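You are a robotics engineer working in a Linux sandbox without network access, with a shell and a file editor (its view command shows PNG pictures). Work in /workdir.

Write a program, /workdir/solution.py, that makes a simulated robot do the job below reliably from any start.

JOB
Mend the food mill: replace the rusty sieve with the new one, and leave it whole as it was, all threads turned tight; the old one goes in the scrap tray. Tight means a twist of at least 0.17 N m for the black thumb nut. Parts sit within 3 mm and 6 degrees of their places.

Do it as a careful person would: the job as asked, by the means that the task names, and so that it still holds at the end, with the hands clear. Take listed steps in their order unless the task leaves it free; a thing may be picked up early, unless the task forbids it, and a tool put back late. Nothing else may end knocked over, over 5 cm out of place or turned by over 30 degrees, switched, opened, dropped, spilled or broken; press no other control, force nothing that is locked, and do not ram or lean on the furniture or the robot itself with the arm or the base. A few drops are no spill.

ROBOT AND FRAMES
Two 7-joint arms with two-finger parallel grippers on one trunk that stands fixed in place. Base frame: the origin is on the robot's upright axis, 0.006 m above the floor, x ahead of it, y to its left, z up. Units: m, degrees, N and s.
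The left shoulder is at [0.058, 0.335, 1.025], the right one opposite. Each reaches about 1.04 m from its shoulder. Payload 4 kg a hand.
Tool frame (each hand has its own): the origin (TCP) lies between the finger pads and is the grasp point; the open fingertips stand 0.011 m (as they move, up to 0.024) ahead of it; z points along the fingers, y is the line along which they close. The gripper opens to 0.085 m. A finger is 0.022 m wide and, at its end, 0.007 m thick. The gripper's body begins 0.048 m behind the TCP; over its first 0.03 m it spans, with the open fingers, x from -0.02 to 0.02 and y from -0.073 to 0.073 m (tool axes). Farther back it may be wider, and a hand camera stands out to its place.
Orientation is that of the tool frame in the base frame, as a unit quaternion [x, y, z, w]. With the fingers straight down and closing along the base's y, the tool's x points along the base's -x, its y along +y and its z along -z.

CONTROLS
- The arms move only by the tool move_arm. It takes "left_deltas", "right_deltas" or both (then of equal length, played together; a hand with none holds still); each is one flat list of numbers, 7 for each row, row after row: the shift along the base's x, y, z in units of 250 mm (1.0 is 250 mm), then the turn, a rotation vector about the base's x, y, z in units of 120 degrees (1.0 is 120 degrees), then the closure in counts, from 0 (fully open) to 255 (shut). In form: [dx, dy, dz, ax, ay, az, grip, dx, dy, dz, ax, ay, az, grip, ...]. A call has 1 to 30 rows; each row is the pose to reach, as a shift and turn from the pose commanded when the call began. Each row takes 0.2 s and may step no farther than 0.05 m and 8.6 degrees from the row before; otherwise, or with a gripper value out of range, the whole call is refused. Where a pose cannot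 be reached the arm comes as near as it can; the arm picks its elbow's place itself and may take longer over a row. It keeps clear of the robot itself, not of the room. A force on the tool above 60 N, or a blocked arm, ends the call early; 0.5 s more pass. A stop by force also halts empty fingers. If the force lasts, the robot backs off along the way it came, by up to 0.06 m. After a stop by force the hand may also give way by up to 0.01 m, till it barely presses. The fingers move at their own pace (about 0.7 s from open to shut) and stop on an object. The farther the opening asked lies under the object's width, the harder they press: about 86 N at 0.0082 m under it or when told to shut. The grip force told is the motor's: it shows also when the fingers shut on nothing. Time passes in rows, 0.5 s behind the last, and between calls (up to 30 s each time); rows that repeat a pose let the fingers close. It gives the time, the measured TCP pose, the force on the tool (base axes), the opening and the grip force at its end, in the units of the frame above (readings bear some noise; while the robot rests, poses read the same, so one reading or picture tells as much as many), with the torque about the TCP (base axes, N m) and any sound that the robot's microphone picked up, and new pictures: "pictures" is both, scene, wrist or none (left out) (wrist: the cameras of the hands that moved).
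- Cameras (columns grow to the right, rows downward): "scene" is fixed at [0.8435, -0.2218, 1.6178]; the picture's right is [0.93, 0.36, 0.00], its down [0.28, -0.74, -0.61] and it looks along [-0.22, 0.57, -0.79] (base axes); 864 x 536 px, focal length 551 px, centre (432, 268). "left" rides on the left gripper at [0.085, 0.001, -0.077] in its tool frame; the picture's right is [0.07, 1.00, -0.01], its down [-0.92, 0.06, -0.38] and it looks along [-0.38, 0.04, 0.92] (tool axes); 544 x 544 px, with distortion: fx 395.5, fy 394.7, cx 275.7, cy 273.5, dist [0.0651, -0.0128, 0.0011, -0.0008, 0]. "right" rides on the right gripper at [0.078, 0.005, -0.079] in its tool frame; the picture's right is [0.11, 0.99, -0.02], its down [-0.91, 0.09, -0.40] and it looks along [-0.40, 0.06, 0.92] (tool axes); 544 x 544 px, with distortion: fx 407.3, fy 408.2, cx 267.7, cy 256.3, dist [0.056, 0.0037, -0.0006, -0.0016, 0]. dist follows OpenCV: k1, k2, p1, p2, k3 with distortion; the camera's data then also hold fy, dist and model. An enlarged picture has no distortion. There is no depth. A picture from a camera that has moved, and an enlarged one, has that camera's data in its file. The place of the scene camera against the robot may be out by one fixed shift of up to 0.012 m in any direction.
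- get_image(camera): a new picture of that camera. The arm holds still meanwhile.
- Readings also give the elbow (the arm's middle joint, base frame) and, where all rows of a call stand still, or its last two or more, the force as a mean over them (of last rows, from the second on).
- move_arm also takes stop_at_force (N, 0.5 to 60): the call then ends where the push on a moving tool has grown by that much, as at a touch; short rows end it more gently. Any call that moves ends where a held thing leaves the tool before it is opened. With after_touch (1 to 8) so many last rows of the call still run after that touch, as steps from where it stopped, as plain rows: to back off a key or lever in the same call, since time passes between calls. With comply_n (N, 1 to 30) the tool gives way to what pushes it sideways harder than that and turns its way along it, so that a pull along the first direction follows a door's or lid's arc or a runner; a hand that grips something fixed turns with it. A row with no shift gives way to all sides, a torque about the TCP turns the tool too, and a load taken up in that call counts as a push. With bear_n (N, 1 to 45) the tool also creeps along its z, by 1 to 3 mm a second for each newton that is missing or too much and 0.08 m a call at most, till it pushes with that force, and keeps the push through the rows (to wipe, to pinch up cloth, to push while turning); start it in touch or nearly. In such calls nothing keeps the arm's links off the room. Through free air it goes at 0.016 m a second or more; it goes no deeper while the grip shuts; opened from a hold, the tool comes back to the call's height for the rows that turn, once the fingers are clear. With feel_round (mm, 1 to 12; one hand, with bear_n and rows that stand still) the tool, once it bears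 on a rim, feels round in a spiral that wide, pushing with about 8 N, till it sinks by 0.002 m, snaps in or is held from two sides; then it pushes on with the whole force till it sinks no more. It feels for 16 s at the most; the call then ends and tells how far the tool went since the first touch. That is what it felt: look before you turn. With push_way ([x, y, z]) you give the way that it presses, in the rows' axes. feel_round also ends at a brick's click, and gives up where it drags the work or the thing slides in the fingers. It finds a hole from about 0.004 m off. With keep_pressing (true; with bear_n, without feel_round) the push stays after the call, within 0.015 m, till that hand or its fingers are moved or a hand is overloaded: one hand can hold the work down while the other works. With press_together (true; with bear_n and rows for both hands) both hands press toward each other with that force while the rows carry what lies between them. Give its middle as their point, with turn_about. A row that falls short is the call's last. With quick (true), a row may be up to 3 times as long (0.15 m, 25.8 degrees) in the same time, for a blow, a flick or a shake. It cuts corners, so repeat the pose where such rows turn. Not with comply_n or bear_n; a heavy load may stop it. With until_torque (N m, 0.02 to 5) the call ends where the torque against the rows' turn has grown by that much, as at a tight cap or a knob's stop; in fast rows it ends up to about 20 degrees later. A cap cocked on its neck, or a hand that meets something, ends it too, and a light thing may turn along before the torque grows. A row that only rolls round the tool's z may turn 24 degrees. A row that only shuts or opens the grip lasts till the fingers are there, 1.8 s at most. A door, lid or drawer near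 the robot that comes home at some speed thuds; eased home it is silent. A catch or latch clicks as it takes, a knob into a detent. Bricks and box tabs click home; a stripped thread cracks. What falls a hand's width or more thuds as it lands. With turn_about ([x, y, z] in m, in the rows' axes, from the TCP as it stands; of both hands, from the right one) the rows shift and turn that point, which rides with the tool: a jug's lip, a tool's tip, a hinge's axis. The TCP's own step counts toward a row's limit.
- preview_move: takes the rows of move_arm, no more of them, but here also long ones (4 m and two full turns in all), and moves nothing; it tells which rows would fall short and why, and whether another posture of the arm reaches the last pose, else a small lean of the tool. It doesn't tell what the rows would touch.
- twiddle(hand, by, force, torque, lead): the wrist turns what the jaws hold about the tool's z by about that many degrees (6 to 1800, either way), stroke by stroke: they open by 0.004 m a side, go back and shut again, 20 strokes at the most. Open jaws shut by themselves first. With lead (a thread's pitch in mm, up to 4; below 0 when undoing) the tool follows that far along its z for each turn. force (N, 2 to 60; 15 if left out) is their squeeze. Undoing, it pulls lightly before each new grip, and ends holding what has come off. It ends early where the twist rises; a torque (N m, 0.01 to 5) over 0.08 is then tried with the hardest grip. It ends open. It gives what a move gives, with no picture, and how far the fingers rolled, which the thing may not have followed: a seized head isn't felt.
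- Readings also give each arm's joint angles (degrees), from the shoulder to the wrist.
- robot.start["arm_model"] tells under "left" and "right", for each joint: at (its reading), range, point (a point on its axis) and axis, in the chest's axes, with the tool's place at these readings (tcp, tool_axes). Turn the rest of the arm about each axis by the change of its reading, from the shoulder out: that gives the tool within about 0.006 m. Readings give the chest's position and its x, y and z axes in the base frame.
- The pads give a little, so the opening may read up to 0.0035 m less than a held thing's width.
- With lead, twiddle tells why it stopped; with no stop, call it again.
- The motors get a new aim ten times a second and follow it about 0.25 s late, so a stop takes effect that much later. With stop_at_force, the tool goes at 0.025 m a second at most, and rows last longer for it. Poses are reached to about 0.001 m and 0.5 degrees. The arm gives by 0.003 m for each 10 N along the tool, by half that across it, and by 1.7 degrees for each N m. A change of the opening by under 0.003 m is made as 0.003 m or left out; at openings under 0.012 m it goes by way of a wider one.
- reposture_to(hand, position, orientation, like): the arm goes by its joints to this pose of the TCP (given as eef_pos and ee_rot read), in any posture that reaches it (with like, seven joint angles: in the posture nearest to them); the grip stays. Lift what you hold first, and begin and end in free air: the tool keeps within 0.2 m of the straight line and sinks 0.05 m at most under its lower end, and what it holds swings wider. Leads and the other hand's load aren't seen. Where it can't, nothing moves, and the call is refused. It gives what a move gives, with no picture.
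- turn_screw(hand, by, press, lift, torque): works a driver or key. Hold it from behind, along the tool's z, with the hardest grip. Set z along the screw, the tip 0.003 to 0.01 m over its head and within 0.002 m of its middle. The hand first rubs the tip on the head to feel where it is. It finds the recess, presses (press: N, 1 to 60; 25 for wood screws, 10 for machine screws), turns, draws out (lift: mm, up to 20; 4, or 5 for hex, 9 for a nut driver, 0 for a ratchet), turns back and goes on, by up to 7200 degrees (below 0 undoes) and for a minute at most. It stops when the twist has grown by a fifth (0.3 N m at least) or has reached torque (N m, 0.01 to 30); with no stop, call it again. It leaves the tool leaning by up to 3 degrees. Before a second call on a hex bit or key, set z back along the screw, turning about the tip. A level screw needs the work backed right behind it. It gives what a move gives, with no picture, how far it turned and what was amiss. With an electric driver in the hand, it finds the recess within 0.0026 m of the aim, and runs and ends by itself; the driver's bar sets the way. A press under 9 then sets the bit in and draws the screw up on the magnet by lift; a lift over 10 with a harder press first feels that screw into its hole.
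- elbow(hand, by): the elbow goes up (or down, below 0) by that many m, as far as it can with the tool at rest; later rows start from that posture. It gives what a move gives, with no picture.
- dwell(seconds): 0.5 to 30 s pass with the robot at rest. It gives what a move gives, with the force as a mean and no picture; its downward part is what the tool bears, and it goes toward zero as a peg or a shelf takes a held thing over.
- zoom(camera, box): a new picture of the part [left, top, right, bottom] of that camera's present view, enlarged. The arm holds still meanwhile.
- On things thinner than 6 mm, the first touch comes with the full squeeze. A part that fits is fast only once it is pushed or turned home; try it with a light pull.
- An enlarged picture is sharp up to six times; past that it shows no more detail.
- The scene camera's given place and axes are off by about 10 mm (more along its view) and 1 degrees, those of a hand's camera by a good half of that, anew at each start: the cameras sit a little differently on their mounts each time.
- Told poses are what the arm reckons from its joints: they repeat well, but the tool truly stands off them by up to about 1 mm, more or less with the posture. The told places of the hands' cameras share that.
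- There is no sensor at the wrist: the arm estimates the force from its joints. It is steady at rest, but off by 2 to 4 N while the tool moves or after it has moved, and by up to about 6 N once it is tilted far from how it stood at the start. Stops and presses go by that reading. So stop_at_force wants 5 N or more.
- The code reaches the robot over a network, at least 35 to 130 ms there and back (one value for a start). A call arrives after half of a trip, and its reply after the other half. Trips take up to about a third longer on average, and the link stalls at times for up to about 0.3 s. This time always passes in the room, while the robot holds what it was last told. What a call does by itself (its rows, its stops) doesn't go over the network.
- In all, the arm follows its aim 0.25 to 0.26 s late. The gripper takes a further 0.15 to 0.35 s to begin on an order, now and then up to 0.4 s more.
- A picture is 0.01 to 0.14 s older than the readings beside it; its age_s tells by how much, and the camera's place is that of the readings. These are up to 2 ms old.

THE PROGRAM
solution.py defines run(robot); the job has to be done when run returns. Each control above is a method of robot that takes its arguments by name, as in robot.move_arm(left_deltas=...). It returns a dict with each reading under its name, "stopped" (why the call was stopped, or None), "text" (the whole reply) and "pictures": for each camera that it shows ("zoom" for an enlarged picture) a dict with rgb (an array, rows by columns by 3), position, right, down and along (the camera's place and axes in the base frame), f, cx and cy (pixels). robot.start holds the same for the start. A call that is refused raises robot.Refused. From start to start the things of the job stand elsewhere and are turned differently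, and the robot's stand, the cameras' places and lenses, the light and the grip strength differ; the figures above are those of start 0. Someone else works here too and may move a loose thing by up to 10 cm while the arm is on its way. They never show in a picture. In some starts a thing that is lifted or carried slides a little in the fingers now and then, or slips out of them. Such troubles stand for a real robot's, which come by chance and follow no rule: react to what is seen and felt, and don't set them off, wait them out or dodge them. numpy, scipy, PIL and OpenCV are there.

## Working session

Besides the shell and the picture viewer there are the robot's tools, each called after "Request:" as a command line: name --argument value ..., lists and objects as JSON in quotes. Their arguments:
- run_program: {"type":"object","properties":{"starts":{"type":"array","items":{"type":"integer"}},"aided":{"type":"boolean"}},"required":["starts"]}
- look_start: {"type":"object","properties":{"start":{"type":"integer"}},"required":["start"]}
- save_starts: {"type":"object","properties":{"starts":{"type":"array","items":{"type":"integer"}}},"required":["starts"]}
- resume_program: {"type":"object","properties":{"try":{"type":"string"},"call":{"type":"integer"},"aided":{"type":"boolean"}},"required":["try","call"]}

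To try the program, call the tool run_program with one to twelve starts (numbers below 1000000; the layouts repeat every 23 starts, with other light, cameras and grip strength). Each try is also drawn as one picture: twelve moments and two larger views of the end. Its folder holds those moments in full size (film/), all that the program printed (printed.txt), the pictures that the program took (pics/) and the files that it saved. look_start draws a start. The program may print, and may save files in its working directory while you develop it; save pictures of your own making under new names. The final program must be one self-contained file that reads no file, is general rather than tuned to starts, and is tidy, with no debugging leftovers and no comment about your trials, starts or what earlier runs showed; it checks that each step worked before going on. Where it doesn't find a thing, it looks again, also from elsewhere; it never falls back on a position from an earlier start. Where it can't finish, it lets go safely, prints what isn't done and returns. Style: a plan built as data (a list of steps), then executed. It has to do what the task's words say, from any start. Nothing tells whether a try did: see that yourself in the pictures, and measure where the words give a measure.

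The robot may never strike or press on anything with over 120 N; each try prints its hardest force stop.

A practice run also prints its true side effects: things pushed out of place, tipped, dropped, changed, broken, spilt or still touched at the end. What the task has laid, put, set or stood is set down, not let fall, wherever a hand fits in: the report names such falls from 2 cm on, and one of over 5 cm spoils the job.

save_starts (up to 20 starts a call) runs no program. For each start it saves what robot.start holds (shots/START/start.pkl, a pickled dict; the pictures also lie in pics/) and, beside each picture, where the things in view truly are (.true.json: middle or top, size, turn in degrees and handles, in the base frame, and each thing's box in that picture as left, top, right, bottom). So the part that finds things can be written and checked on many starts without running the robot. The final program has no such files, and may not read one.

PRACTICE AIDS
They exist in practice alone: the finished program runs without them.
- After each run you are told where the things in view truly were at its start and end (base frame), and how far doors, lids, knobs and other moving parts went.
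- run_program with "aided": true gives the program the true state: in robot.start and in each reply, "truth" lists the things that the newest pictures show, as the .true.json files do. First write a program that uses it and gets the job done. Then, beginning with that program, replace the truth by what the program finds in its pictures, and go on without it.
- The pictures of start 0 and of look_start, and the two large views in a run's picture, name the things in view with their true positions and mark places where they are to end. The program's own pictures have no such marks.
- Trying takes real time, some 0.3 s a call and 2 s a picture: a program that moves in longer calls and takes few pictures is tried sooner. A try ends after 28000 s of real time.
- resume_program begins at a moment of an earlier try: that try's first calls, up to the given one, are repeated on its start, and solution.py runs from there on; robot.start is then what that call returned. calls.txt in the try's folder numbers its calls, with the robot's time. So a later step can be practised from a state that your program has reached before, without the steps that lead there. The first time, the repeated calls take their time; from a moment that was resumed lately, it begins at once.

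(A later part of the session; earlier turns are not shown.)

```bash
cd /workdir && cat src/h_job.py
```

```text
# --------------------------------------------------------------------------------------- job

SWEEP = 126                       # degrees to either side in a stroke on a thumb nut
FREE_STROKES = 5                  # that a thumb nut surely makes before it comes to its seat
SEAT_TWIST = 0.27                 # the rise in N m that ends a stroke
SNUG_TWIST, TIGHT_TWIST = 0.08, 0.28      # the latter leaves a margin over the 0.17 N m asked for


class Job(Bench):
    """The steps of the repair. Each can be begun again after it has raised Trouble."""

    def __init__(self, robot):
        super().__init__(robot)
        self.rest = None                  # where the helping hand waits
        self.first_yaw = 0.0              # of the mill as it was found
        self.crank_turn = 0.0             # against the bowl, as it was found
        self.drawn = np.zeros(3)          # how far the hand has shifted the mill

    # Finding the things

    def glimpse_mill(self, view):
        """Where the picture shows a blue bridge across a red handle, or None."""
        ahead = upright((0.6, 0, ROUGH_TABLE))
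        group = [part.at(ahead, ROUGH_SIZE) for part in (self.bowl, self.bridge)]
        pivot = centre_of(group[0])
        shifts = np.array([(x, y, 0) for x in steps_within(0.45, 0.008)
                           for y in steps_within(1, 0.008)])
        span = int(0.25 * view.f / (view.camera.p - pivot)[2])
        near_red = ndimage.maximum_filter(view.colours["red"], span)
        shifts = shifts[view.sample(near_red, view.project(pivot + shifts), 0) > 0.5]
        scores = np.array([colour_match(view, regrouped(group, pivot, vector=UP * yaw), shifts)
                           for yaw in range(0, 360, 5)])
        if scores.size and scores.max() > 0.6:
            yaw, place = np.unravel_index(scores.argmax(), scores.shape)
            return group[0].pose.moved(shifts[place], UP * 5 * yaw)
        return None

    def first_views(self):
        """The scene's picture; then, with the arms drawn back, that of each camera."""
        yield View(self.robot.get_image(camera="scene")["pictures"]["scene"])
        for arm in self.arms:
            arm.reposture(Pose(arm.shoulder + (0.42, 0, 0.08), pointing(0, 45)))
        yield View(self.robot.get_image(camera="scene")["pictures"]["scene"])
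        for arm in self.arms:
            yield arm.view()

    def find_mill(self):
        """The nearer arm is to do the work, and the other to help."""
        for scene in self.first_views():
            rough = self.glimpse_mill(scene)
            if rough:
                break
        else:
            raise Trouble("the mill is not to be seen")
        self.arm, self.helper = sorted(self.arms, key=lambda arm: apart(arm.shoulder, rough.p))
        heading = self.helper.outward(rough.p)
        self.rest = Pose(self.helper.shoulder + 0.33 * toward(heading), pointing(heading, 0))
        self.helper.reposture(self.rest)
        self.measure_mill(rough)
        scene.told = scene.told.moved(self.bowl.pose.p - rough.p)
        self.table = Table(self.bowl.pose.p)
        self.table.update(scene, apart(self.table.cells, self.bowl.pose.p) < 0.25)

    def measure_mill(self, rough):
        """Get the mill's pose and size, and the true seat of the camera, from four sides."""
        arm, views, pixels, keys = self.arm, [], [], ring(0.09, RIM, 8)
        group = [part.at(rough, ROUGH_SIZE) for part in (self.bowl, self.bridge)]
        stands = [lambda mill: arm.viewpoint(mill(UP * RIM), 0.38),
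                  lambda mill: arm.viewpoint(mill((0.04, 0, RIM)), 0.28, lean=40),
                  lambda mill: Pose(mill(UP * 0.19), pointing(arm.outward(mill.p) + 80, 0)),
                  lambda mill: Pose(mill(UP * 0.17), pointing(arm.outward(mill.p) - 80, 0))]
        for stand in stands:
            arm.reposture(stand(group[0].pose))
            views.append(arm.view())
            views[-1].error = views[0].error
            group = locate(views[-1], group, *((0.03, 3, 0.1) if pixels else (0.16, 40, 0.12)))
            if not group:
                raise Trouble("the mill does not show clearly")
            bowl, _ = refine(views[-1:], group, freedom(0.003, 0.01, 1, 2, 0.03))
            pixels.append(views[-1].project(bowl.outward(keys)))
            group = bowl, _ = calibrate(views, pixels, group, keys)
        group += search(views[0], [self.crank.at(bowl.pose, bowl.size)], 0.002, 180)[0]
        together = freedom(0.005, 0.005, 0, 2, 0.02)
        each = [freedom(), freedom(0.0005, 0.0002, 0, 0.3), freedom(0.001, 0.0002, 0.3, 2)]
        for spans in ((6, 3, 2), (2, 2)):
            self.assemble(group[0])
            group = refine(views, group, together, each, self.nuts, True, spans)
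        if min(part.share for part in group) < 0.55:
            raise Trouble("the pictures of the mill do not agree")
        arm.camera_error = views[0].error
        self.assemble(group[0])
        self.note([self.bowl, self.bridge, self.crank], group)
        self.first_yaw, self.drawn = self.bowl.pose.yaw, np.zeros(3)
        self.crank_turn = self.crank.pose.yaw - self.bowl.pose.yaw

    def assemble(self, bowl):
        """Take every part of the mill to be in its place on this bowl."""
        for part in self.mill:
            part.pose, part.size = bowl.pose, bowl.size
        for stud, nut, side in zip(self.studs, self.nuts, (1, -1)):
            stud.pose = Pose(bowl.outward(EY * side * STUD_OUT), bowl.pose.R)
            nut.pose = upright(self.seat_on(stud))
        self.old.pose, self.new.size = upright(bowl.outward(UP * SIEVE_SEAT)), bowl.size

    def survey_table(self):
        for view, point in self.sweep():
            for thing in (self.new, self.tray):
                if not thing.pose:
                    self.sight_anew(view, thing, point)
            if self.new.pose and self.tray.pose:
                return
        raise Trouble(f"the {(self.tray if self.new.pose else self.new).name} is not to be seen")

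    # Holding the mill still

    def handle_grasp(self, bowl):
        return Pose(bowl.outward(HANDLE), pointing(bowl.pose.yaw, 70))

    def spare_reach_at(self, bowl):
        """How easily one hand gets to the handle of this bowl, and the other over both nuts."""
        over_nuts = [Pose(bowl.outward((0, side * STUD_OUT, 0.15)), pointing(0, 0))
                     for side in (1, -1)]
        return min(self.helper.spare_reach(self.handle_grasp(bowl)),
                   *map(self.arm.spare_reach, over_nuts))

    def turn_handle_to_robot(self):
        """The mill is also drawn into reach, as far as its feet stay well on the table."""
        place = self.bowl.pose.p
        spare = self.spare_reach_at(self.bowl.at(upright(place, bearing(place))))
        away = max(np.clip(spare - 0.01, -0.1, 0), min(0.125 - self.table.inland(place), 0.03))
        self.slide_mill(bearing(place), toward(bearing(place)) * away)

    def turn_mill_back(self):
        self.slide_mill(self.first_yaw, -self.drawn)

    def slide_mill(self, yaw, shift):
        """Take the mill by its bridge, turn it on its feet to this yaw and shift it."""
        arm, bowl, bridge = self.arm, self.bowl, self.bridge
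        halfway = bowl.pose.yaw + wrap(yaw - bowl.pose.yaw) / 2
        side = 90 if wrap(arm.outward(bowl.pose.p) - halfway) > -20 else -90

        def tool(rise=0.0):
            heading = bowl.pose.yaw + side
            place = bridge.middle - toward(heading) * 0.055 * bridge.size
            return Pose(place + UP * (fingertip(BRIDGE.width) + rise), pointing(heading, 0))

        self.open_round(bridge)
        self.inspect(bowl, lambda: tool(0.08))
        self.reach_round(bridge, tool())
        self.squeeze(bridge, HARDEST)
        start, goal = bowl.pose, upright(bowl.pose.p + shift, yaw)
        hand = start.inverse() * arm.aim
        way = [between(start, goal, share) * hand for share in np.linspace(0, 1, 30)]
        arm.move(way, pace=0.005)
        self.note([bowl], [bowl.at(goal)])
        self.open_round(bridge)
        self.inspect(bowl, lambda: tool(0.08))
        self.drawn += bowl.pose.p - start.p if apart(bowl.pose.p, goal.p) < 0.02 else shift
        if abs(wrap(bowl.pose.yaw - yaw)) > 4:
            raise Trouble("the mill has not turned with the hand")

    def hold_handle(self):
        """The helping hand keeps the mill from turning with the nuts."""
        helper, bowl, width = self.helper, self.bowl, HANDLE_WIDTH * self.bowl.size
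        self.release_handle()
        if self.spare_reach_at(bowl) < 0:
            self.turn_handle_to_robot()
        helper.grip(width + 0.025)
        for rise in (0.08, 0.035):
            self.inspect(bowl, lambda: self.arm.viewpoint(bowl.pose(UP * RIM), 0.28))
            tool = self.helping_hand.pose = self.handle_grasp(bowl)
            helper.move([tool.moved(UP * 0.08)], [tool.moved(UP * rise)])
        if helper.feel(tool) > 0.004:
            raise Trouble("something is in the way at the mill's handle")
        helper.grip(width - FIRM)
        if not helper.pinches(width):
            raise Trouble("the fingers have missed the mill's handle")

    def release_handle(self):
        helper = self.helper
        if self.helping_hand.pose:
            helper.grip(HANDLE_WIDTH + 0.025)
            helper.move([helper.aim.moved(UP * 0.08)], [self.rest])
            self.helping_hand.pose = None

    # The thumb nuts

    def seat_on(self, stud):
        return stud.outward(UP * NUT_SEAT)

    def inspect_nut(self, nut, stud, swerve):
        """Find a nut on its stud. Returns how high it stands over its seat."""
        self.open_round(nut)
        view = self.inspect(nut, lambda: self.grasp(nut, 0, swerve, 0.03))
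        seen = locate(view, [nut], 0.008, 18)
        if not seen:
            if locate(view, [stud], 0.001):
                self.mill.remove(nut)
                nut.astray = True
            raise Trouble("the thumb nut does not stand on its stud")
        seat, ray = self.seat_on(stud), centre_of(seen[0]) - view.camera.p
        along = (seat - seen[0].pose.p)[:2] @ ray[:2] / (ray[:2] @ ray[:2])
        nut.pose = seen[0].pose.moved(along * ray)
        return nut.pose.p[2] - seat[2]

    def swerve_at(self, nut):
        """How far the hand over the nut is turned from the middle of its range."""
        return wrap(self.arm.aim.yaw - self.arm.outward(nut.pose.p))

    def wind(self, nut, angle, **options):
        """Turn the gripped nut, following its thread. False if the hand was stopped."""
        before = self.swerve_at(nut)
        free = self.arm.screw(nut.pose.p, angle, PITCH, **options)
        angle = angle if free else self.swerve_at(nut) - before
        nut.pose = nut.pose.moved(UP * PITCH * angle / 360, UP * angle)
        return free

    def regrip(self, nut, swerve, squeeze):
        """Open, turn the hand by whole flats to about this swerve, and grip the nut again."""
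        self.open_round(nut)
        square = self.grasp(nut, 0, self.swerve_at(nut))
        if self.arm.aim.tilt < 179 or np.linalg.norm(square.p - self.arm.aim.p) > 0.002:
            self.arm.move([square])
        self.arm.screw(nut.pose.p, NUT.period * round((swerve - self.swerve_at(nut)) / NUT.period))
        self.squeeze(nut, squeeze)

    def take_off_nut(self, end):
        nut, stud = self.nuts[end], self.studs[end]
        if nut in self.mill:
            self.unscrew(nut, stud)
        self.put_by([nut], 0)

    def unscrew(self, nut, stud):
        """Undo the nut stroke by stroke, and end holding it."""
        height = self.inspect_nut(nut, stud, 18 - SWEEP)
        seated = nut.pose.p[2] - max(height, 0)
        self.reach_round(nut, self.grasp(nut, 0, 18 - SWEEP))
        self.squeeze(nut, HARDEST)
        self.wind(nut, 40, pace=8)
        while nut.pose.p[2] < seated + 2 * THREAD:
            self.wind(nut, SWEEP - self.swerve_at(nut))
            if nut.pose.p[2] > seated + THREAD / 2 and self.comes_off(nut, stud):
                return
            self.regrip(nut, -SWEEP, FIRM)
        raise Trouble("the thumb nut does not come off")

    def comes_off(self, nut, stud):
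        """Pull lightly at the nut, and keep it if the mill is felt and seen to stay behind."""
        arm, start, drag, views = self.arm, self.arm.aim, self.arm.drag, []
        held = arm.pose.inverse() * nut.pose
        for pull in (0.0035, 0.01):
            arm.move([start.moved(UP * pull)], pace=0.004)
            if arm.drag > drag + 0.002:
                break
            views.append(arm.view())
            views[-1].cover([nut.at(arm.pose * held, nut.size * 1.15)])
        bridge_end = np.vstack([ring(radius, RIM, 180) for radius in np.arange(0.01, 0.02, 0.0003)])
        if len(views) == 2 and has_stayed(*views, stud.outward(bridge_end)):
            nut.pose = arm.pose * held
            self.hold([nut])
        else:
            arm.move([start], pace=0.003)
        return bool(self.load)

    def screw_on_nut(self, end):
        nut, stud = self.nuts[end], self.studs[end]
        if nut in self.mill:
            self.inspect_nut(nut, stud, SWEEP - 18)
            self.reach_round(nut, self.grasp(nut, 0, SWEEP - 18))
        else:
            self.set_nut_on(nut, stud)
            self.wind(nut, -2 * SWEEP)
            for _ in range(FREE_STROKES - 1):
                self.regrip(nut, SWEEP, FIRM)
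                self.wind(nut, -2 * SWEEP)
        self.tighten(nut)
        self.lift(0.03)
        if self.inspect_nut(nut, stud, 0) > 0.0015:
            raise Trouble("the thumb nut sticks above its seat")

    def set_nut_on(self, nut, stud):
        self.fetch([nut], 0, 10)
        over = UP * 0.028 - 0.012 * toward(self.arm.outward(stud.pose.p) + SWEEP)
        view = self.inspect(stud, lambda: self.holding_at(self.seat_on(stud) + over, SWEEP))
        if abs(lean_of(self.load[nut])) > 10:
            raise Trouble("the thumb nut has slid in the fingers")
        seen = locate(view, [stud], 0.001, behind=self.others([stud]))
        seat = self.seat_on(seen[0] if seen else stud)
        if not self.lower(self.holding_at(seat + UP * (THREAD - 0.0007), SWEEP), 0.01):
            raise Trouble("the thumb nut does not go over its stud")
        self.load, nut.pose = {}, upright(at_height(seat, nut.pose.p[2]), nut.pose.yaw)
        self.mill.append(nut)

    def tighten(self, nut):
        """Turn the nut down till its seat is felt, and on till it withstands enough twist."""
        twist = 0.0
        for _ in range(16):
            self.regrip(nut, SWEEP, HARDEST)
            if twist > SNUG_TWIST:
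                self.wind(nut, -8, pace=2)
            elif not self.wind(nut, -2 * SWEEP, until_torque=SEAT_TWIST):
                self.wind(nut, -7, pace=2)
            twist = self.twist_let_go(nut)
            if twist > TIGHT_TWIST:
                return
        raise Trouble("the thumb nut does not come tight")

    def twist_let_go(self, nut):
        """Open the fingers, and give the twist that they had kept up on the nut.

        Both the drop in torque and the hand's springing on show it; the lesser counts.
        """
        arm = self.arm
        torque, yaw = arm.reading("torque")[2], arm.pose.yaw
        self.open_round(nut)
        return min(torque - arm.reading("torque")[2], wrap(yaw - arm.pose.yaw) / TWIST_GIVE)

    # The works and the sieves

    def put_by(self, things, lean):
        """Stand things on the table, and see where they have come to be."""
        self.fetch(things, lean, STEEPEST)
        self.lift(0.04 if things is self.works else 0.005)
        self.park()
        self.find_near(things, lean)

    def lift_out_works(self):
        self.put_by(self.works, EASY_LEAN)

    def rust_in_tray(self):
        """Find the scrap tray, and tell whether the rusty sieve lies in its middle."""
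        self.arm.grip(WIDEST)
        view = self.inspect(self.tray, lambda: self.arm.viewpoint(self.tray.pose.p, 0.32, over=6))
        return colour_match(view, [self.old.at(self.tray.pose.moved(UP * TRAY_FLOOR))]) > 0.7

    def scrap_old_sieve(self):
        def place(rise=0.0):
            return self.tray.pose(UP * (TRAY_FLOOR + rise))

        def tool(rise=0.0):
            """Where the tray is far, the sieve is tipped and set down on its near edge."""
            lean = self.lean_for(self.old.at(upright(place())), 0)
            tilt = max(0, lean - lean_of(self.load[self.old]))
            middle = place(rise + 0.052 * np.sin(np.radians(tilt)))
            tipped = Pose(middle, turn(toward(self.arm.outward(middle) - 90) * tilt))
            return tipped * self.holding_at(middle).moved(-middle)

        if not self.load and self.rust_in_tray():
            return
        needed = self.lean_for(self.old.at(upright(place())))
        self.fetch([self.old], min(needed, STEEPEST_IN_BOWL), STEEPEST)
        self.inspect(self.tray, lambda: tool(0.06).moved(-0.03 * toward(self.arm.outward(place()))))
        self.lower(tool())
        self.let_go()
        self.old.astray = not self.rust_in_tray()
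        if self.old.astray:
            raise Trouble("the rusty sieve does not lie in the scrap tray")

    def fit_new_sieve(self):
        def tool(rise=0.0):
            return self.holding_at(self.bowl.outward(UP * SIEVE_SEAT) + UP * rise)

        self.fetch([self.new], EASY_LEAN, STEEPEST_IN_BOWL + 2)
        self.inspect(self.bowl, lambda: tool(0.1))
        if not self.lower(tool(), 0.012):
            raise Trouble("the new sieve does not go down to its seat")
        self.let_go()
        self.inspect(self.new, lambda: self.arm.viewpoint(self.bowl.pose.p, 0.24))
        if apart(self.new.pose.p, self.bowl.pose.p) > 0.004 or self.new.pose.tilt > 5:
            raise Trouble("the new sieve does not lie in its seat")
        self.mill.append(self.new)

    def put_back_works(self):
        def tool(rise=0.0):
            tools = [self.bowl.pose.moved(UP * rise, UP * yaw) * self.load[self.bridge].inverse()
                     for yaw in (0, 180)]
            return min(tools, key=lambda tool: abs(wrap(tool.yaw - self.arm.outward(tool.p))))

        self.fetch(self.works, EASY_LEAN, STEEPEST)
        self.inspect(self.bowl, lambda: tool(0.075).moved(self.bowl.pose.R[:, 0] * -0.035))
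        if not self.lower(tool(), 0.028):
            raise Trouble("the bridge does not go down over the studs")
        self.bridge.pose = self.bowl.pose
        self.crank.pose = upright(self.bowl.pose.p, self.crank.pose.yaw)
        self.mill += self.works
        self.let_go()

    def set_crank(self, slack):
        """See that the crank is in its place, and turn it to within slack of how it pointed."""
        crank = self.crank
        for _ in range(3):
            self.find_near([crank], EASY_LEAN)
            angle = wrap(self.bowl.pose.yaw + self.crank_turn - crank.pose.yaw)
            if abs(angle) < slack:
                return
            tool = self.grasp(crank, self.lean_for(crank, 0), -angle / 2)
            self.travel(tool.moved(UP * 0.05))
            self.reach_round(crank, tool)
            self.squeeze(crank, FIRM)
            self.arm.screw(crank.middle, angle, pace=4)
            self.open_round(crank)
            self.lift(0.05)
        raise Trouble("the crank does not turn")

    def recover(self):
        """After a trouble, keep what is still held, let go of all else, and back off."""
        if not self.table:
            return
        self.mishaps += 1
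        if self.load and not self.pinches(self.held):
            self.lose_load()
        if not self.load:
            self.arm.grip(max(self.arm.asked, min(self.arm.opening + 0.011, 0.045)))
        if self.arm.aim.p[2] < self.table.height + 0.18:
            self.lift(0.03)

    def empty_hand(self):
        """Put by what is held; if that cannot be done, set it down where the hand is."""
        if self.load and self.mishaps < 2:
            self.park()
        elif self.load:
            self.arm.feel(Pose(at_height(self.arm.aim.p, self.table.height), self.arm.aim.R), 12)
            self.let_go()

    def stand_clear(self):
        if self.table:
            self.overlook(self.bowl.pose.p)


PLAN = [
    ("find the mill", Job.find_mill),
    ("turn the mill's handle to the robot", Job.turn_handle_to_robot),
    ("find the new sieve and the scrap tray", Job.survey_table),
    ("hold the mill by its handle", Job.hold_handle),
    ("take off the first thumb nut", Job.take_off_nut, 0),
    ("take off the second thumb nut", Job.take_off_nut, 1),
    ("let go of the handle", Job.release_handle),
    ("lift out the crank, bridge and paddle", Job.lift_out_works),
    ("put the rusty sieve in the scrap tray", Job.scrap_old_sieve),
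    ("lay the new sieve in the bowl", Job.fit_new_sieve),
    ("put back the crank, bridge and paddle", Job.put_back_works),
    ("turn the crank clear of the studs", Job.set_crank, 25),
    ("hold the mill by its handle again", Job.hold_handle),
    ("screw the second thumb nut tight", Job.screw_on_nut, 1),
    ("screw the first thumb nut tight", Job.screw_on_nut, 0),
    ("let go of the handle again", Job.release_handle),
    ("turn the mill back as it stood", Job.turn_mill_back),
    ("turn the crank back as it stood", Job.set_crank, 3),
    ("stand clear", Job.stand_clear),
]
WIND_UP = [Job.empty_hand, Job.release_handle, Job.stand_clear]


def attempt(job, step, details=(), patience=6):
    """Do a step, beginning it again after each trouble. False if it does not work out."""
    while patience > 0:
        try:
            step(job, *details)
            return True
        except (Trouble, job.robot.Refused) as trouble:
            print(f"Trouble: {trouble}")
            patience -= 4 if isinstance(trouble, Blocked) else 1
            with contextlib.suppress(Trouble, job.robot.Refused):
                job.recover()
    return False


def run(robot):
    job = Job(robot)
    for index, (_, step, *details) in enumerate(PLAN):
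        if not attempt(job, step, details):
            for last_step in WIND_UP:
                attempt(job, last_step)
            print("Not done:", "; ".join(title for title, *_ in PLAN[index:]))
            return
    print("The mill is mended.")
```

```bash
cd /workdir && cat src/a_geom.py src/b_models.py src/f_arm.py
```

```text
"""Mend the food mill: swap its rusty sieve for the new one and screw it together again.

The crank is a tight push fit on the paddle's shaft and holds the bridge captive, so these
three are lifted out and put back as one unit, called the works below. Things are found by
fitting the edges of simple models to the pictures of the hand's camera.
"""
import contextlib
import dataclasses
import functools
import itertools

import cv2
import numpy as np
from scipy import ndimage
from scipy.optimize import least_squares
from scipy.spatial import ConvexHull, cKDTree
from scipy.spatial.transform import Rotation

EX, EY, UP = np.eye(3)


class Trouble(Exception):
    """A step did not work out."""


class Blocked(Trouble):
    """The arm has run into something."""


# ---------------------------------------------------------------------------------- geometry

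def unit(v):
    return v / np.maximum(np.linalg.norm(v, axis=-1, keepdims=True), 1e-12)


def wrap(angle, period=360.0):
    return (angle + period / 2) % period - period / 2


def bearing(v):
    return np.degrees(np.arctan2(v[1], v[0]))


def toward(angle):
    return np.array([np.cos(np.radians(angle)), np.sin(np.radians(angle)), 0.0])


def at_height(point, z):
    return np.array([point[0], point[1], z])


def apart(a, b):
    """Distance as seen from above."""
    return np.linalg.norm(np.asarray(a)[..., :2] - np.asarray(b)[..., :2], axis=-1)


def turn(vector):
    return Rotation.from_rotvec(vector, degrees=True).as_matrix()


def turn_between(start, end):
    return Rotation.from_matrix(end @ start.T).as_rotvec(degrees=True)


def angle_between(a, b):
    return np.degrees(np.arccos(np.clip(unit(a) @ unit(b), -1, 1)))


def swing(a, b):
    """The least turn that takes direction a to direction b."""
    return turn(unit(np.cross(a, b)) * angle_between(a, b))


class Pose:
    """A place p and axes R (as columns); calling it maps local points outward."""

    def __init__(self, p=(0, 0, 0), R=np.eye(3)):
        self.p, self.R = np.array(p, float), np.array(R, float)

    def __call__(self, points):
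        return np.asarray(points) @ self.R.T + self.p

    def __mul__(self, other):
        return Pose(self(other.p), self.R @ other.R)

    def inverse(self):
        return Pose(-self.R.T @ self.p, self.R.T)

    def moved(self, shift=(0, 0, 0), vector=None):
        return Pose(self.p + shift, self.R if vector is None else turn(vector) @ self.R)

    @property
    def axis(self):
        return self.R[:, 2]

    @property
    def yaw(self):
        return bearing(self.R[:, 0])

    @property
    def tilt(self):
        return angle_between(self.axis, UP)


def upright(point, yaw=0.0):
    return Pose(point, turn(UP * yaw))


# ------------------------------------------------------------------------------------ shapes

def ring(radius, z, sides=36, x=0.0, y=0.0):
    a = np.arange(sides) * 2 * np.pi / sides
    return np.c_[x + radius * np.cos(a), y + radius * np.sin(a), np.full(sides, z)]


class Shape:
    """Points along the edges of a body, with the normals of the two faces that meet there."""

    def __init__(self, edges, spacing, planes=None, corners=None):
        rows = []
        for a, b, one, other, sharp in edges:
            count = max(1, round(np.linalg.norm(b - a) / spacing))
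            for t in (np.arange(count) + 0.5) / count:
                rows.append(np.r_[a + t * (b - a), unit(b - a), one, other, sharp])
        rows = np.array(rows).reshape(-1, 13)
        self.points, self.tangents, self.one, self.other = np.split(rows[:, :12], 4, axis=1)
        self.sharp = rows[:, 12] > 0
        self.planes, self.corners = planes, corners

    def surface(self):
        points = np.vstack(np.linspace(self.corners, self.corners.mean(0), 10))
        return points[np.unique(np.round(points / 0.01), axis=0, return_index=True)[1]]

    def facing(self, eye):
        """Which points lie on the outline or on a crease turned to the eye."""
        ray = eye - self.points
        one, other = (ray * self.one).sum(1) > 0, (ray * self.other).sum(1) > 0
        return (one ^ other) | (one & self.sharp)

    def hides(self, points, eye):
        if self.planes is None:
            return np.zeros(len(points), bool)
        normals, offsets = self.planes[:, :3], self.planes[:, 3] + 0.0001
        here, there = points @ normals.T + offsets, eye @ normals.T + offsets
        crossing = here / np.where(here == there, 1e-12, here - there)
        enter = np.where(here > there, crossing, 0).max(1)
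        leave = np.where(here < there, crossing, 1).min(1)
        return np.maximum(enter, 0) < leave


def solid(points, spacing=0.002, drawn=True):
    """The convex body round these points; one that is not drawn only hides others."""
    hull = ConvexHull(points)
    edges = []
    for i, neighbours in enumerate(hull.neighbors if drawn else []):
        for k, j in enumerate(neighbours):
            one, other = hull.equations[i, :3], hull.equations[j, :3]
            if i < j and one @ other < 0.99999:
                a, b = hull.points[np.delete(hull.simplices[i], k)]
                edges.append((a, b, one, other, one @ other < 0.93))
    planes = np.unique(hull.equations.round(6) + 0.0, axis=0)
    return Shape(edges, spacing, planes, hull.points[hull.vertices])


def lathe(profile, sides=36, x=0.0, y=0.0, **options):
    return solid(np.vstack([ring(r, z, sides, x, y) for r, z in profile]), **options)


def block(xs, ys, zs, **options):
    return solid(np.array(list(itertools.product(xs, ys, zs))), **options)


def loops(*polygons, spacing=0.004):
    """Closed lines that show from every side."""
    return Shape([(a, b, UP, -UP, True) for points in polygons
                  for a, b in zip(points, np.roll(points, -1, axis=0))], spacing,
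                 corners=np.vstack(polygons))


class Funnel(Shape):
    """The wall of a bowl, which hides what is behind it."""

    def __init__(self, bottom, top):
        super().__init__([], 1, corners=np.vstack([ring(*bottom), ring(*top)]))
        self.bottom, self.top = bottom, top

    def hides(self, points, eye):
        inside = []
        for z in (np.maximum(points[:, 2], self.bottom[1]), self.top[1]):
            along = (z - points[:, 2]) / (eye[2] - points[:, 2])
            where = points + along[:, None] * (eye - points)
            wall = np.interp(z, (self.bottom[1], self.top[1]), (self.bottom[0], self.top[0]))
            inside.append(np.hypot(where[:, 0], where[:, 1]) < wall)
        return (inside[0] != inside[1]) & (points[:, 2] < self.top[1] - 0.001)


class Body:
    """Shapes at a pose, enlarged by a factor."""

    def __init__(self, shapes, pose, size=1.0):
        self.shapes, self.pose, self.size = shapes, pose, size

    def outward(self, points):
        return self.pose(np.asarray(points) * self.size)

    def inward(self, points):
        return (points - self.pose.p) @ self.pose.R / self.size

    def hides(self, points, eye):
        points, eye = self.inward(points), self.inward(eye)
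        return np.any([shape.hides(points, eye) for shape in self.shapes], axis=0)

    def surface(self):
        """Points all over the body, about a centimetre apart."""
        return self.outward(np.vstack([shape.surface for shape in self.shapes]))

    def edges(self, eye, others):
        """Local points and tangents of the edges that show from the eye."""
        facing = [(s, s.facing(self.inward(eye))) for s in self.shapes]
        points = np.vstack([s.points[keep] for s, keep in facing])
        tangents = np.vstack([s.tangents[keep] for s, keep in facing])
        hidden = np.any([other.hides(self.outward(points), eye) for other in others], axis=0)
        return points[~hidden], tangents[~hidden]


# ------------------------------------------------------------------------------------ models

def line(a, b, count=12):
    return np.linspace(a, b, count)


def rounded_square(half, radius, z):
    angles = [quarter + a for quarter in range(0, 360, 90) for a in (0, 30, 60, 90)]
    return np.array([toward(i // 4 * 90 + 45) * (half - radius) * 2 ** 0.5 + toward(a) * radius
                     + UP * z for i, a in enumerate(angles)])


@dataclasses.dataclass(eq=False)
class Kind:
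    """What a sort of thing looks like and where it is held, at a size of one."""
    shapes: list
    period: float            # the turn after which it looks the same; 0 if it is round
    marks: dict              # colour: points that show it
    foot: float = 0.0        # height of its underside over its origin
    grip: float = 0.0        # height to which the fingertips come down
    width: float = 0.0       # between the pads
    sure: float = 0.5        # the share of its edges that proves it in a wide search
    room: tuple = ((0.0, 0.07),)     # discs (offset to the left, radius) that it needs when put by
    farthest: float = 0.76           # from the shoulder, when put by
    falls: tuple = ()                # poses other than upright in which it may come to lie


# The bowl, bridge and crank share an origin: on the table under the axis of the whole mill.
RIM, SIEVE_SEAT, NUT_SEAT, STUD_OUT, STUD_TOP = 0.08, 0.02, 0.0905, 0.105, 0.101
PITCH, THREAD = 0.001, 0.0065            # the thread may be a third longer or shorter
HANDLE, HANDLE_WIDTH = np.array([-0.18, 0, 0.086]), 0.024

BOWL = Kind(
    [loops(ring(0.088, RIM, 96), ring(0.094, RIM, 96)), Funnel((0.055, 0.02), (0.088, RIM)),
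     *(block((-0.0126, 0.0126), (side * 0.093, side * 0.1184), (0.077, RIM)) for side in (1, -1)),
     block((-0.21, -0.119), (-0.012, 0.012), (0.072, 0.098), drawn=False),
     block((-0.12, -0.096), (-0.01, 0.01), (0.074, 0.08), drawn=False),
     *(lathe([(0.008, 0), (0.008, 0.04)], 8, *toward(a)[:2] * 0.1, drawn=False)
       for a in (60, 180, 300))],
    360, {"red": line((-0.2, 0, 0.087), (-0.128, 0, 0.083))})
STUD = Kind([lathe([(0.003, RIM), (0.003, 0.1), (0.0022, STUD_TOP)], 20, spacing=0.001)], 0, {})
BRIDGE = Kind(
    [block((-0.0108, 0.0108), (-0.1192, 0.1192), (RIM, 0.09), spacing=0.003),
     loops(*(ring(0.0045, 0.09, 24, y=side * STUD_OUT) for side in (1, -1)))],
    180, {"blue": np.vstack([line((0, side * 0.03, 0.088), (0, side * 0.088, 0.088), 8)
                             for side in (1, -1)])}, foot=0.022, grip=0.077, width=0.0216,
    falls=(Pose(UP * -0.024), Pose(UP * 0.015),
           *(Pose(UP * 0.02, turn(EY * roll)) * Pose(UP * -0.085) for roll in (105, -105))))
CRANK = Kind(
    [lathe([(0.012, 0.092), (0.012, 0.112), (0.01, 0.114)]),
     lathe([(0.006, 0.095), (0.0115, 0.103), (0.0115, 0.1275), (0.006, 0.1336)], x=0.06),
     block((0, 0.066), (-0.0066, 0.0066), (0.092, 0.095)),
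     lathe([(0.048, 0.023), (0.048, 0.045)], 16, drawn=False),
     lathe([(0.014, 0.023), (0.014, 0.055), (0.009, 0.079)], 12, drawn=False)],
    360, {"glossy red": line((0.06, 0, 0.11), (0.06, 0, 0.13), 4)},
    foot=0.022, grip=0.0955, width=0.024, room=((-0.11, 0.035), (0.0, 0.085), (0.11, 0.035)))
NUT = Kind(
    [lathe([(0.013, 0), (0.013, 0.018), (0.011, 0.02)], 10, spacing=0.0015),
     loops(ring(0.0041, 0, 32))],
    36, {"any": np.array([UP * 0.01])}, grip=0.0035, width=0.0255, farthest=0.69, sure=0.45,
    falls=(Pose(UP * 0.02, turn(EX * 180)),
           *(Pose((-0.01, 0, 0.013), turn(EY * 90) @ turn(UP * roll)) for roll in (0, 12, 24))))
SIEVE = Kind(
    [lathe([(0.0522, 0), (0.0522, 0.002)], 72, spacing=0.004),
     lathe([(0.006, 0.002), (0.006, 0.022), (0.0042, 0.0235)], 24)],
    0, {"dotted": np.vstack([ring(0.025, 0.002, 8), ring(0.045, 0.002, 18)]),
        "bare": ring(0.06, 0, 18)},
    grip=0.006, width=0.012, sure=0.62,
    falls=(Pose(UP * SIEVE_SEAT), Pose(UP * 0.016, turn(EX * 16))))
RUSTY_SIEVE = dataclasses.replace(SIEVE, marks={"rust": SIEVE.marks["dotted"]})
TRAY_WIDTH, TRAY_RIM, TRAY_FLOOR = 0.155, 0.022, 0.004
TRAY = Kind([loops(rounded_square(TRAY_WIDTH / 2, 0.012, TRAY_RIM))], 90,
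            {"green": ring(0.06, TRAY_FLOOR, 12)})
HELPING_HAND = Kind(
    [*(lathe([(radius, z), (radius, z + 0.03)], 12, drawn=False)
       for z, radius in zip(np.arange(-0.01, -0.3, -0.03), [0.03, 0.05] + [0.07] * 8)),
     lathe([(0.045, -0.11), (0.045, -0.06)], 12, x=0.085, drawn=False)], 360, {})


class Thing(Body):
    """A part of the job; its pose is None till it has been seen."""

    def __init__(self, name, kind, pose=None, size=1.0):
        super().__init__(kind.shapes, pose, size)
        self.name, self.kind = name, kind
        self.visible = self.share = 0.0
        self.astray = False      # it has fallen, or is not where it was left

    def at(self, pose, size=None):
        return Thing(self.name, self.kind, pose, size or self.size)

    @property
    def middle(self):
        return self.outward(UP * self.kind.grip)

    @property
    def period(self):
        """The turn about the upright after which it looks the same."""
        return self.kind.period if abs(self.pose.axis[2]) > 0.99 else 360


def fingertip(opening):
    """How far the fingertips stand ahead of the TCP."""
    return np.interp(opening, (0, 0.025, 0.05, 0.07, 0.085), (0.0242, 0.0237, 0.021, 0.016, 0.011))


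def fingers(tool, opening):
    """Both fingers with their links, a little stouter than they are."""
    tip, shapes = fingertip(opening), []
    for side in (1, -1):
        for levels in ([(0.0125, 0.009, 0.001), (0.0125, 0.015, -0.011), (0.0125, 0.017, -0.04)],
                       [(0.015, 0.017, -0.038), (0.02, 0.035, -0.048), (0.02, 0.04, -0.075)]):
            shapes.append(solid(np.array([
                (x, side * (opening / 2 + y), tip + z) for half, thick, z in levels
                for x in (-half, half) for y in (-0.0005, thick)]), drawn=False))
    return Body(shapes, tool)


# --------------------------------------------------------------------------------------- arm

UPPER_ARM, FOREARM, HAND, WIDEST = 0.4208, 0.3143, 0.3095, 0.085
GIVE = 0.0003                             # of the arm for each newton along the tool
TWIST_GIVE = 1.7                          # in degrees for each N m
FOLDED, REACH = 0.29, 0.723               # least and greatest distance from shoulder to wrist


def pointing(heading, lean):
    """The tool's axes with the camera toward the heading, and the fingers leaning that way."""
    return turn(UP * heading) @ turn(-EY * lean) @ np.diag([1.0, -1.0, -1.0])


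def leans_near(lean):
    return sorted(range(-10, 65), key=lambda other: abs(other - lean))


def between(start, end, share):
    return start.moved((end.p - start.p) * share, turn_between(start.R, end.R) * share)


def at_level(pose, other):
    return Pose(at_height(pose.p, other.p[2]), pose.R)


def orbit(pose, point, angle, rise=0.0):
    """The pose turned about the upright through the point."""
    return upright(point + UP * rise, angle) * pose.moved(-point)


class Arm:
    """One arm with its gripper and camera.

    `aim` is the pose that it is meant to have; `told` is the same as the rounded rows gave it.
    """

    def __init__(self, robot, side):
        self.robot, self.side, self.reply = robot, side, robot.start
        self.sign = 1 if side == "left" else -1
        self.shoulder = np.array([0.06, 0.33 * self.sign, 1.025])
        self.aim = self.told = self.pose
        self.asked, self.camera_error = self.opening, Pose()
        self.mount = self.pose.inverse() * told_camera(robot.start["pictures"][side])

    def reading(self, name):
        return np.array(self.reply[f"{self.side}_{name}"], float)

    @property
    def pose(self):
        return Pose(self.reading("eef_pos"), Rotation.from_quat(self.reading("ee_rot")).as_matrix())

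    @property
    def opening(self):
        return float(self.reading("width"))

    @property
    def tangled(self):
        """Whether the upper arm or the wrist has rolled over, which leaves no room for turning."""
        return np.abs(self.reading("joint angles")[[2, 4]]).max() > 100

    @property
    def drag(self):
        """How much the tool is held down, by its lag and by the force on it, as a length."""
        return self.aim.p[2] - self.pose.p[2] - GIVE * self.reading("ft_force")[2]

    def pinches(self, width):
        return abs(self.opening - width) < 0.002 and self.reading("grip_force") > 8

    @property
    def hull(self):
        """Points all over the hand, in the tool's frame."""
        return np.vstack([fingers(Pose(), self.opening).surface(), self.mount(ring(0.035, 0.02, 8)),
                          *(ring(0.045, z, 10) for z in (-0.09, -0.13, -0.17, -0.21))])

    def outward(self, point):
        return bearing(point - self.shoulder)

    def spare_reach(self, tool):
        span = np.linalg.norm(tool.p - HAND * tool.axis - self.shoulder)
        return min(REACH - span, span - FOLDED)

    def settle(self):
        """Take the pose that the arm has come to as its aim."""
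        self.aim = self.told = self.pose

    def send(self, poses, **options):
        """Go through the poses, one to a row. True if the arm was not stopped on the way."""
        count = float(np.clip(255 * (1 - self.asked / WIDEST), 0, 255))
        for first in range(0, len(poses), 30):
            rows = []
            for pose in poses[first:first + 30]:
                shift = (pose.p - self.told.p).round(4)
                vector = turn_between(self.told.R, pose.R).round(1)
                rows += [*(shift / 0.25).tolist(), *(vector / 120).tolist(), count]
            self.reply = self.robot.move_arm(**{f"{self.side}_deltas": rows}, **options)
            self.aim, self.told = pose, self.told.moved(shift, vector)
            if "out of reach" in self.reply["text"]:
                self.settle()
                raise Trouble("a place is out of reach")
            if self.reply["stopped"]:
                self.settle()
                return False
        return True

    def grip(self, opening):
        if opening != self.asked:
            self.asked = opening
            self.send([self.aim])

    def move(self, *legs, pace=0.045):
        """Go through free air; each leg is a list of poses, eased into and out of."""
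        poses = [self.aim]
        for leg in legs:
            way = [poses[-1], *leg]
            marks = np.cumsum([0] + [max(np.linalg.norm(b.p - a.p) / pace, 1e-6,
                                         np.linalg.norm(turn_between(a.R, b.R)) / 8.4)
                                     for a, b in zip(way, leg)])
            strides = np.r_[0.4, np.ones(max(0, int(np.ceil(marks[-1] - 0.8)))), 0.4]
            if marks[-1] > 0.002:
                shares = strides.cumsum() / strides.sum()
                for at in np.interp(shares, marks / marks[-1], range(len(way))):
                    i = min(int(at), len(leg) - 1)
                    poses.append(between(way[i], way[i + 1], at - i))
        if not self.send(poses[1:]):
            why = self.reply["stopped"]
            raise (Trouble if "left the tool" in why else Blocked)(why)

    def feel(self, goal, force=8):
        """Creep to the goal or to a touch. Returns how far above the goal the tool stays."""
        count = int(np.linalg.norm(goal.p - self.aim.p) / 0.003) + 1
        self.send([between(self.aim, goal, (i + 1) / count) for i in range(count)],
                  stop_at_force=force)
        return self.pose.p[2] - goal.p[2]

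    def screw(self, point, angle, lead=0.0, pace=12, **options):
        """Turn about the upright through the point, rising by lead for each turn to the left."""
        pace = pace if self.aim.tilt > 179.5 else min(pace, 8)
        angles = np.linspace(0, angle, int(abs(angle) / pace) + 2)[1:]
        return self.send([orbit(self.aim, point, a, lead * a / 360) for a in angles], **options)

    def raise_elbow(self):
        """Bring the elbow back up if it has strayed to one side."""
        if abs(self.reading("joint angles")[2]) > 45:
            with contextlib.suppress(self.robot.Refused):
                self.reply = self.robot.elbow(hand=self.side, by=0.2)
                self.settle()

    def reposture(self, tool):
        """Take the pose with the elbow straight above the line from shoulder to wrist."""
        wrist = tool.p - HAND * tool.axis - self.shoulder
        span, heading = min(np.linalg.norm(wrist), REACH), bearing(wrist)
        elbow = np.arccos((span ** 2 - UPPER_ARM ** 2 - FOREARM ** 2) / (2 * UPPER_ARM * FOREARM))
        lift = angle_between(wrist, UP) - np.degrees(np.arcsin(FOREARM * np.sin(elbow) / span))
        like = [-self.sign * heading, lift, 0, np.degrees(elbow), 0,
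                tool.tilt - lift - np.degrees(elbow), -self.sign * wrap(tool.yaw - heading)]
        try:
            self.reply = self.robot.reposture_to(
                hand=self.side, position=tool.p.tolist(), like=np.array(like).tolist(),
                orientation=Rotation.from_matrix(tool.R).as_quat().tolist())
            self.settle()
        except self.robot.Refused:
            self.move([tool])

    def viewpoint(self, point, distance, lean=22, over=0):
        """A pose in reach that sees the point so many degrees over the picture's middle."""
        for lean in leans_near(lean - over):
            R = pointing(self.outward(point), lean)
            tool = Pose(point - R @ self.mount(turn(EX * over) @ UP * distance), R)
            if self.spare_reach(tool) > 0.01:
                break
        return tool

    def view(self):
        """The whole picture of the hand's camera, taken by zoom as that has no distortion."""
        rows, columns = self.robot.start["pictures"][self.side]["rgb"].shape[:2]
        reply = self.robot.zoom(camera=self.side, box=[0, 0, columns, rows])
        hand = [fingers(self.pose, self.opening)]
        return View(reply["pictures"]["zoom"], self.camera_error, hand)
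```

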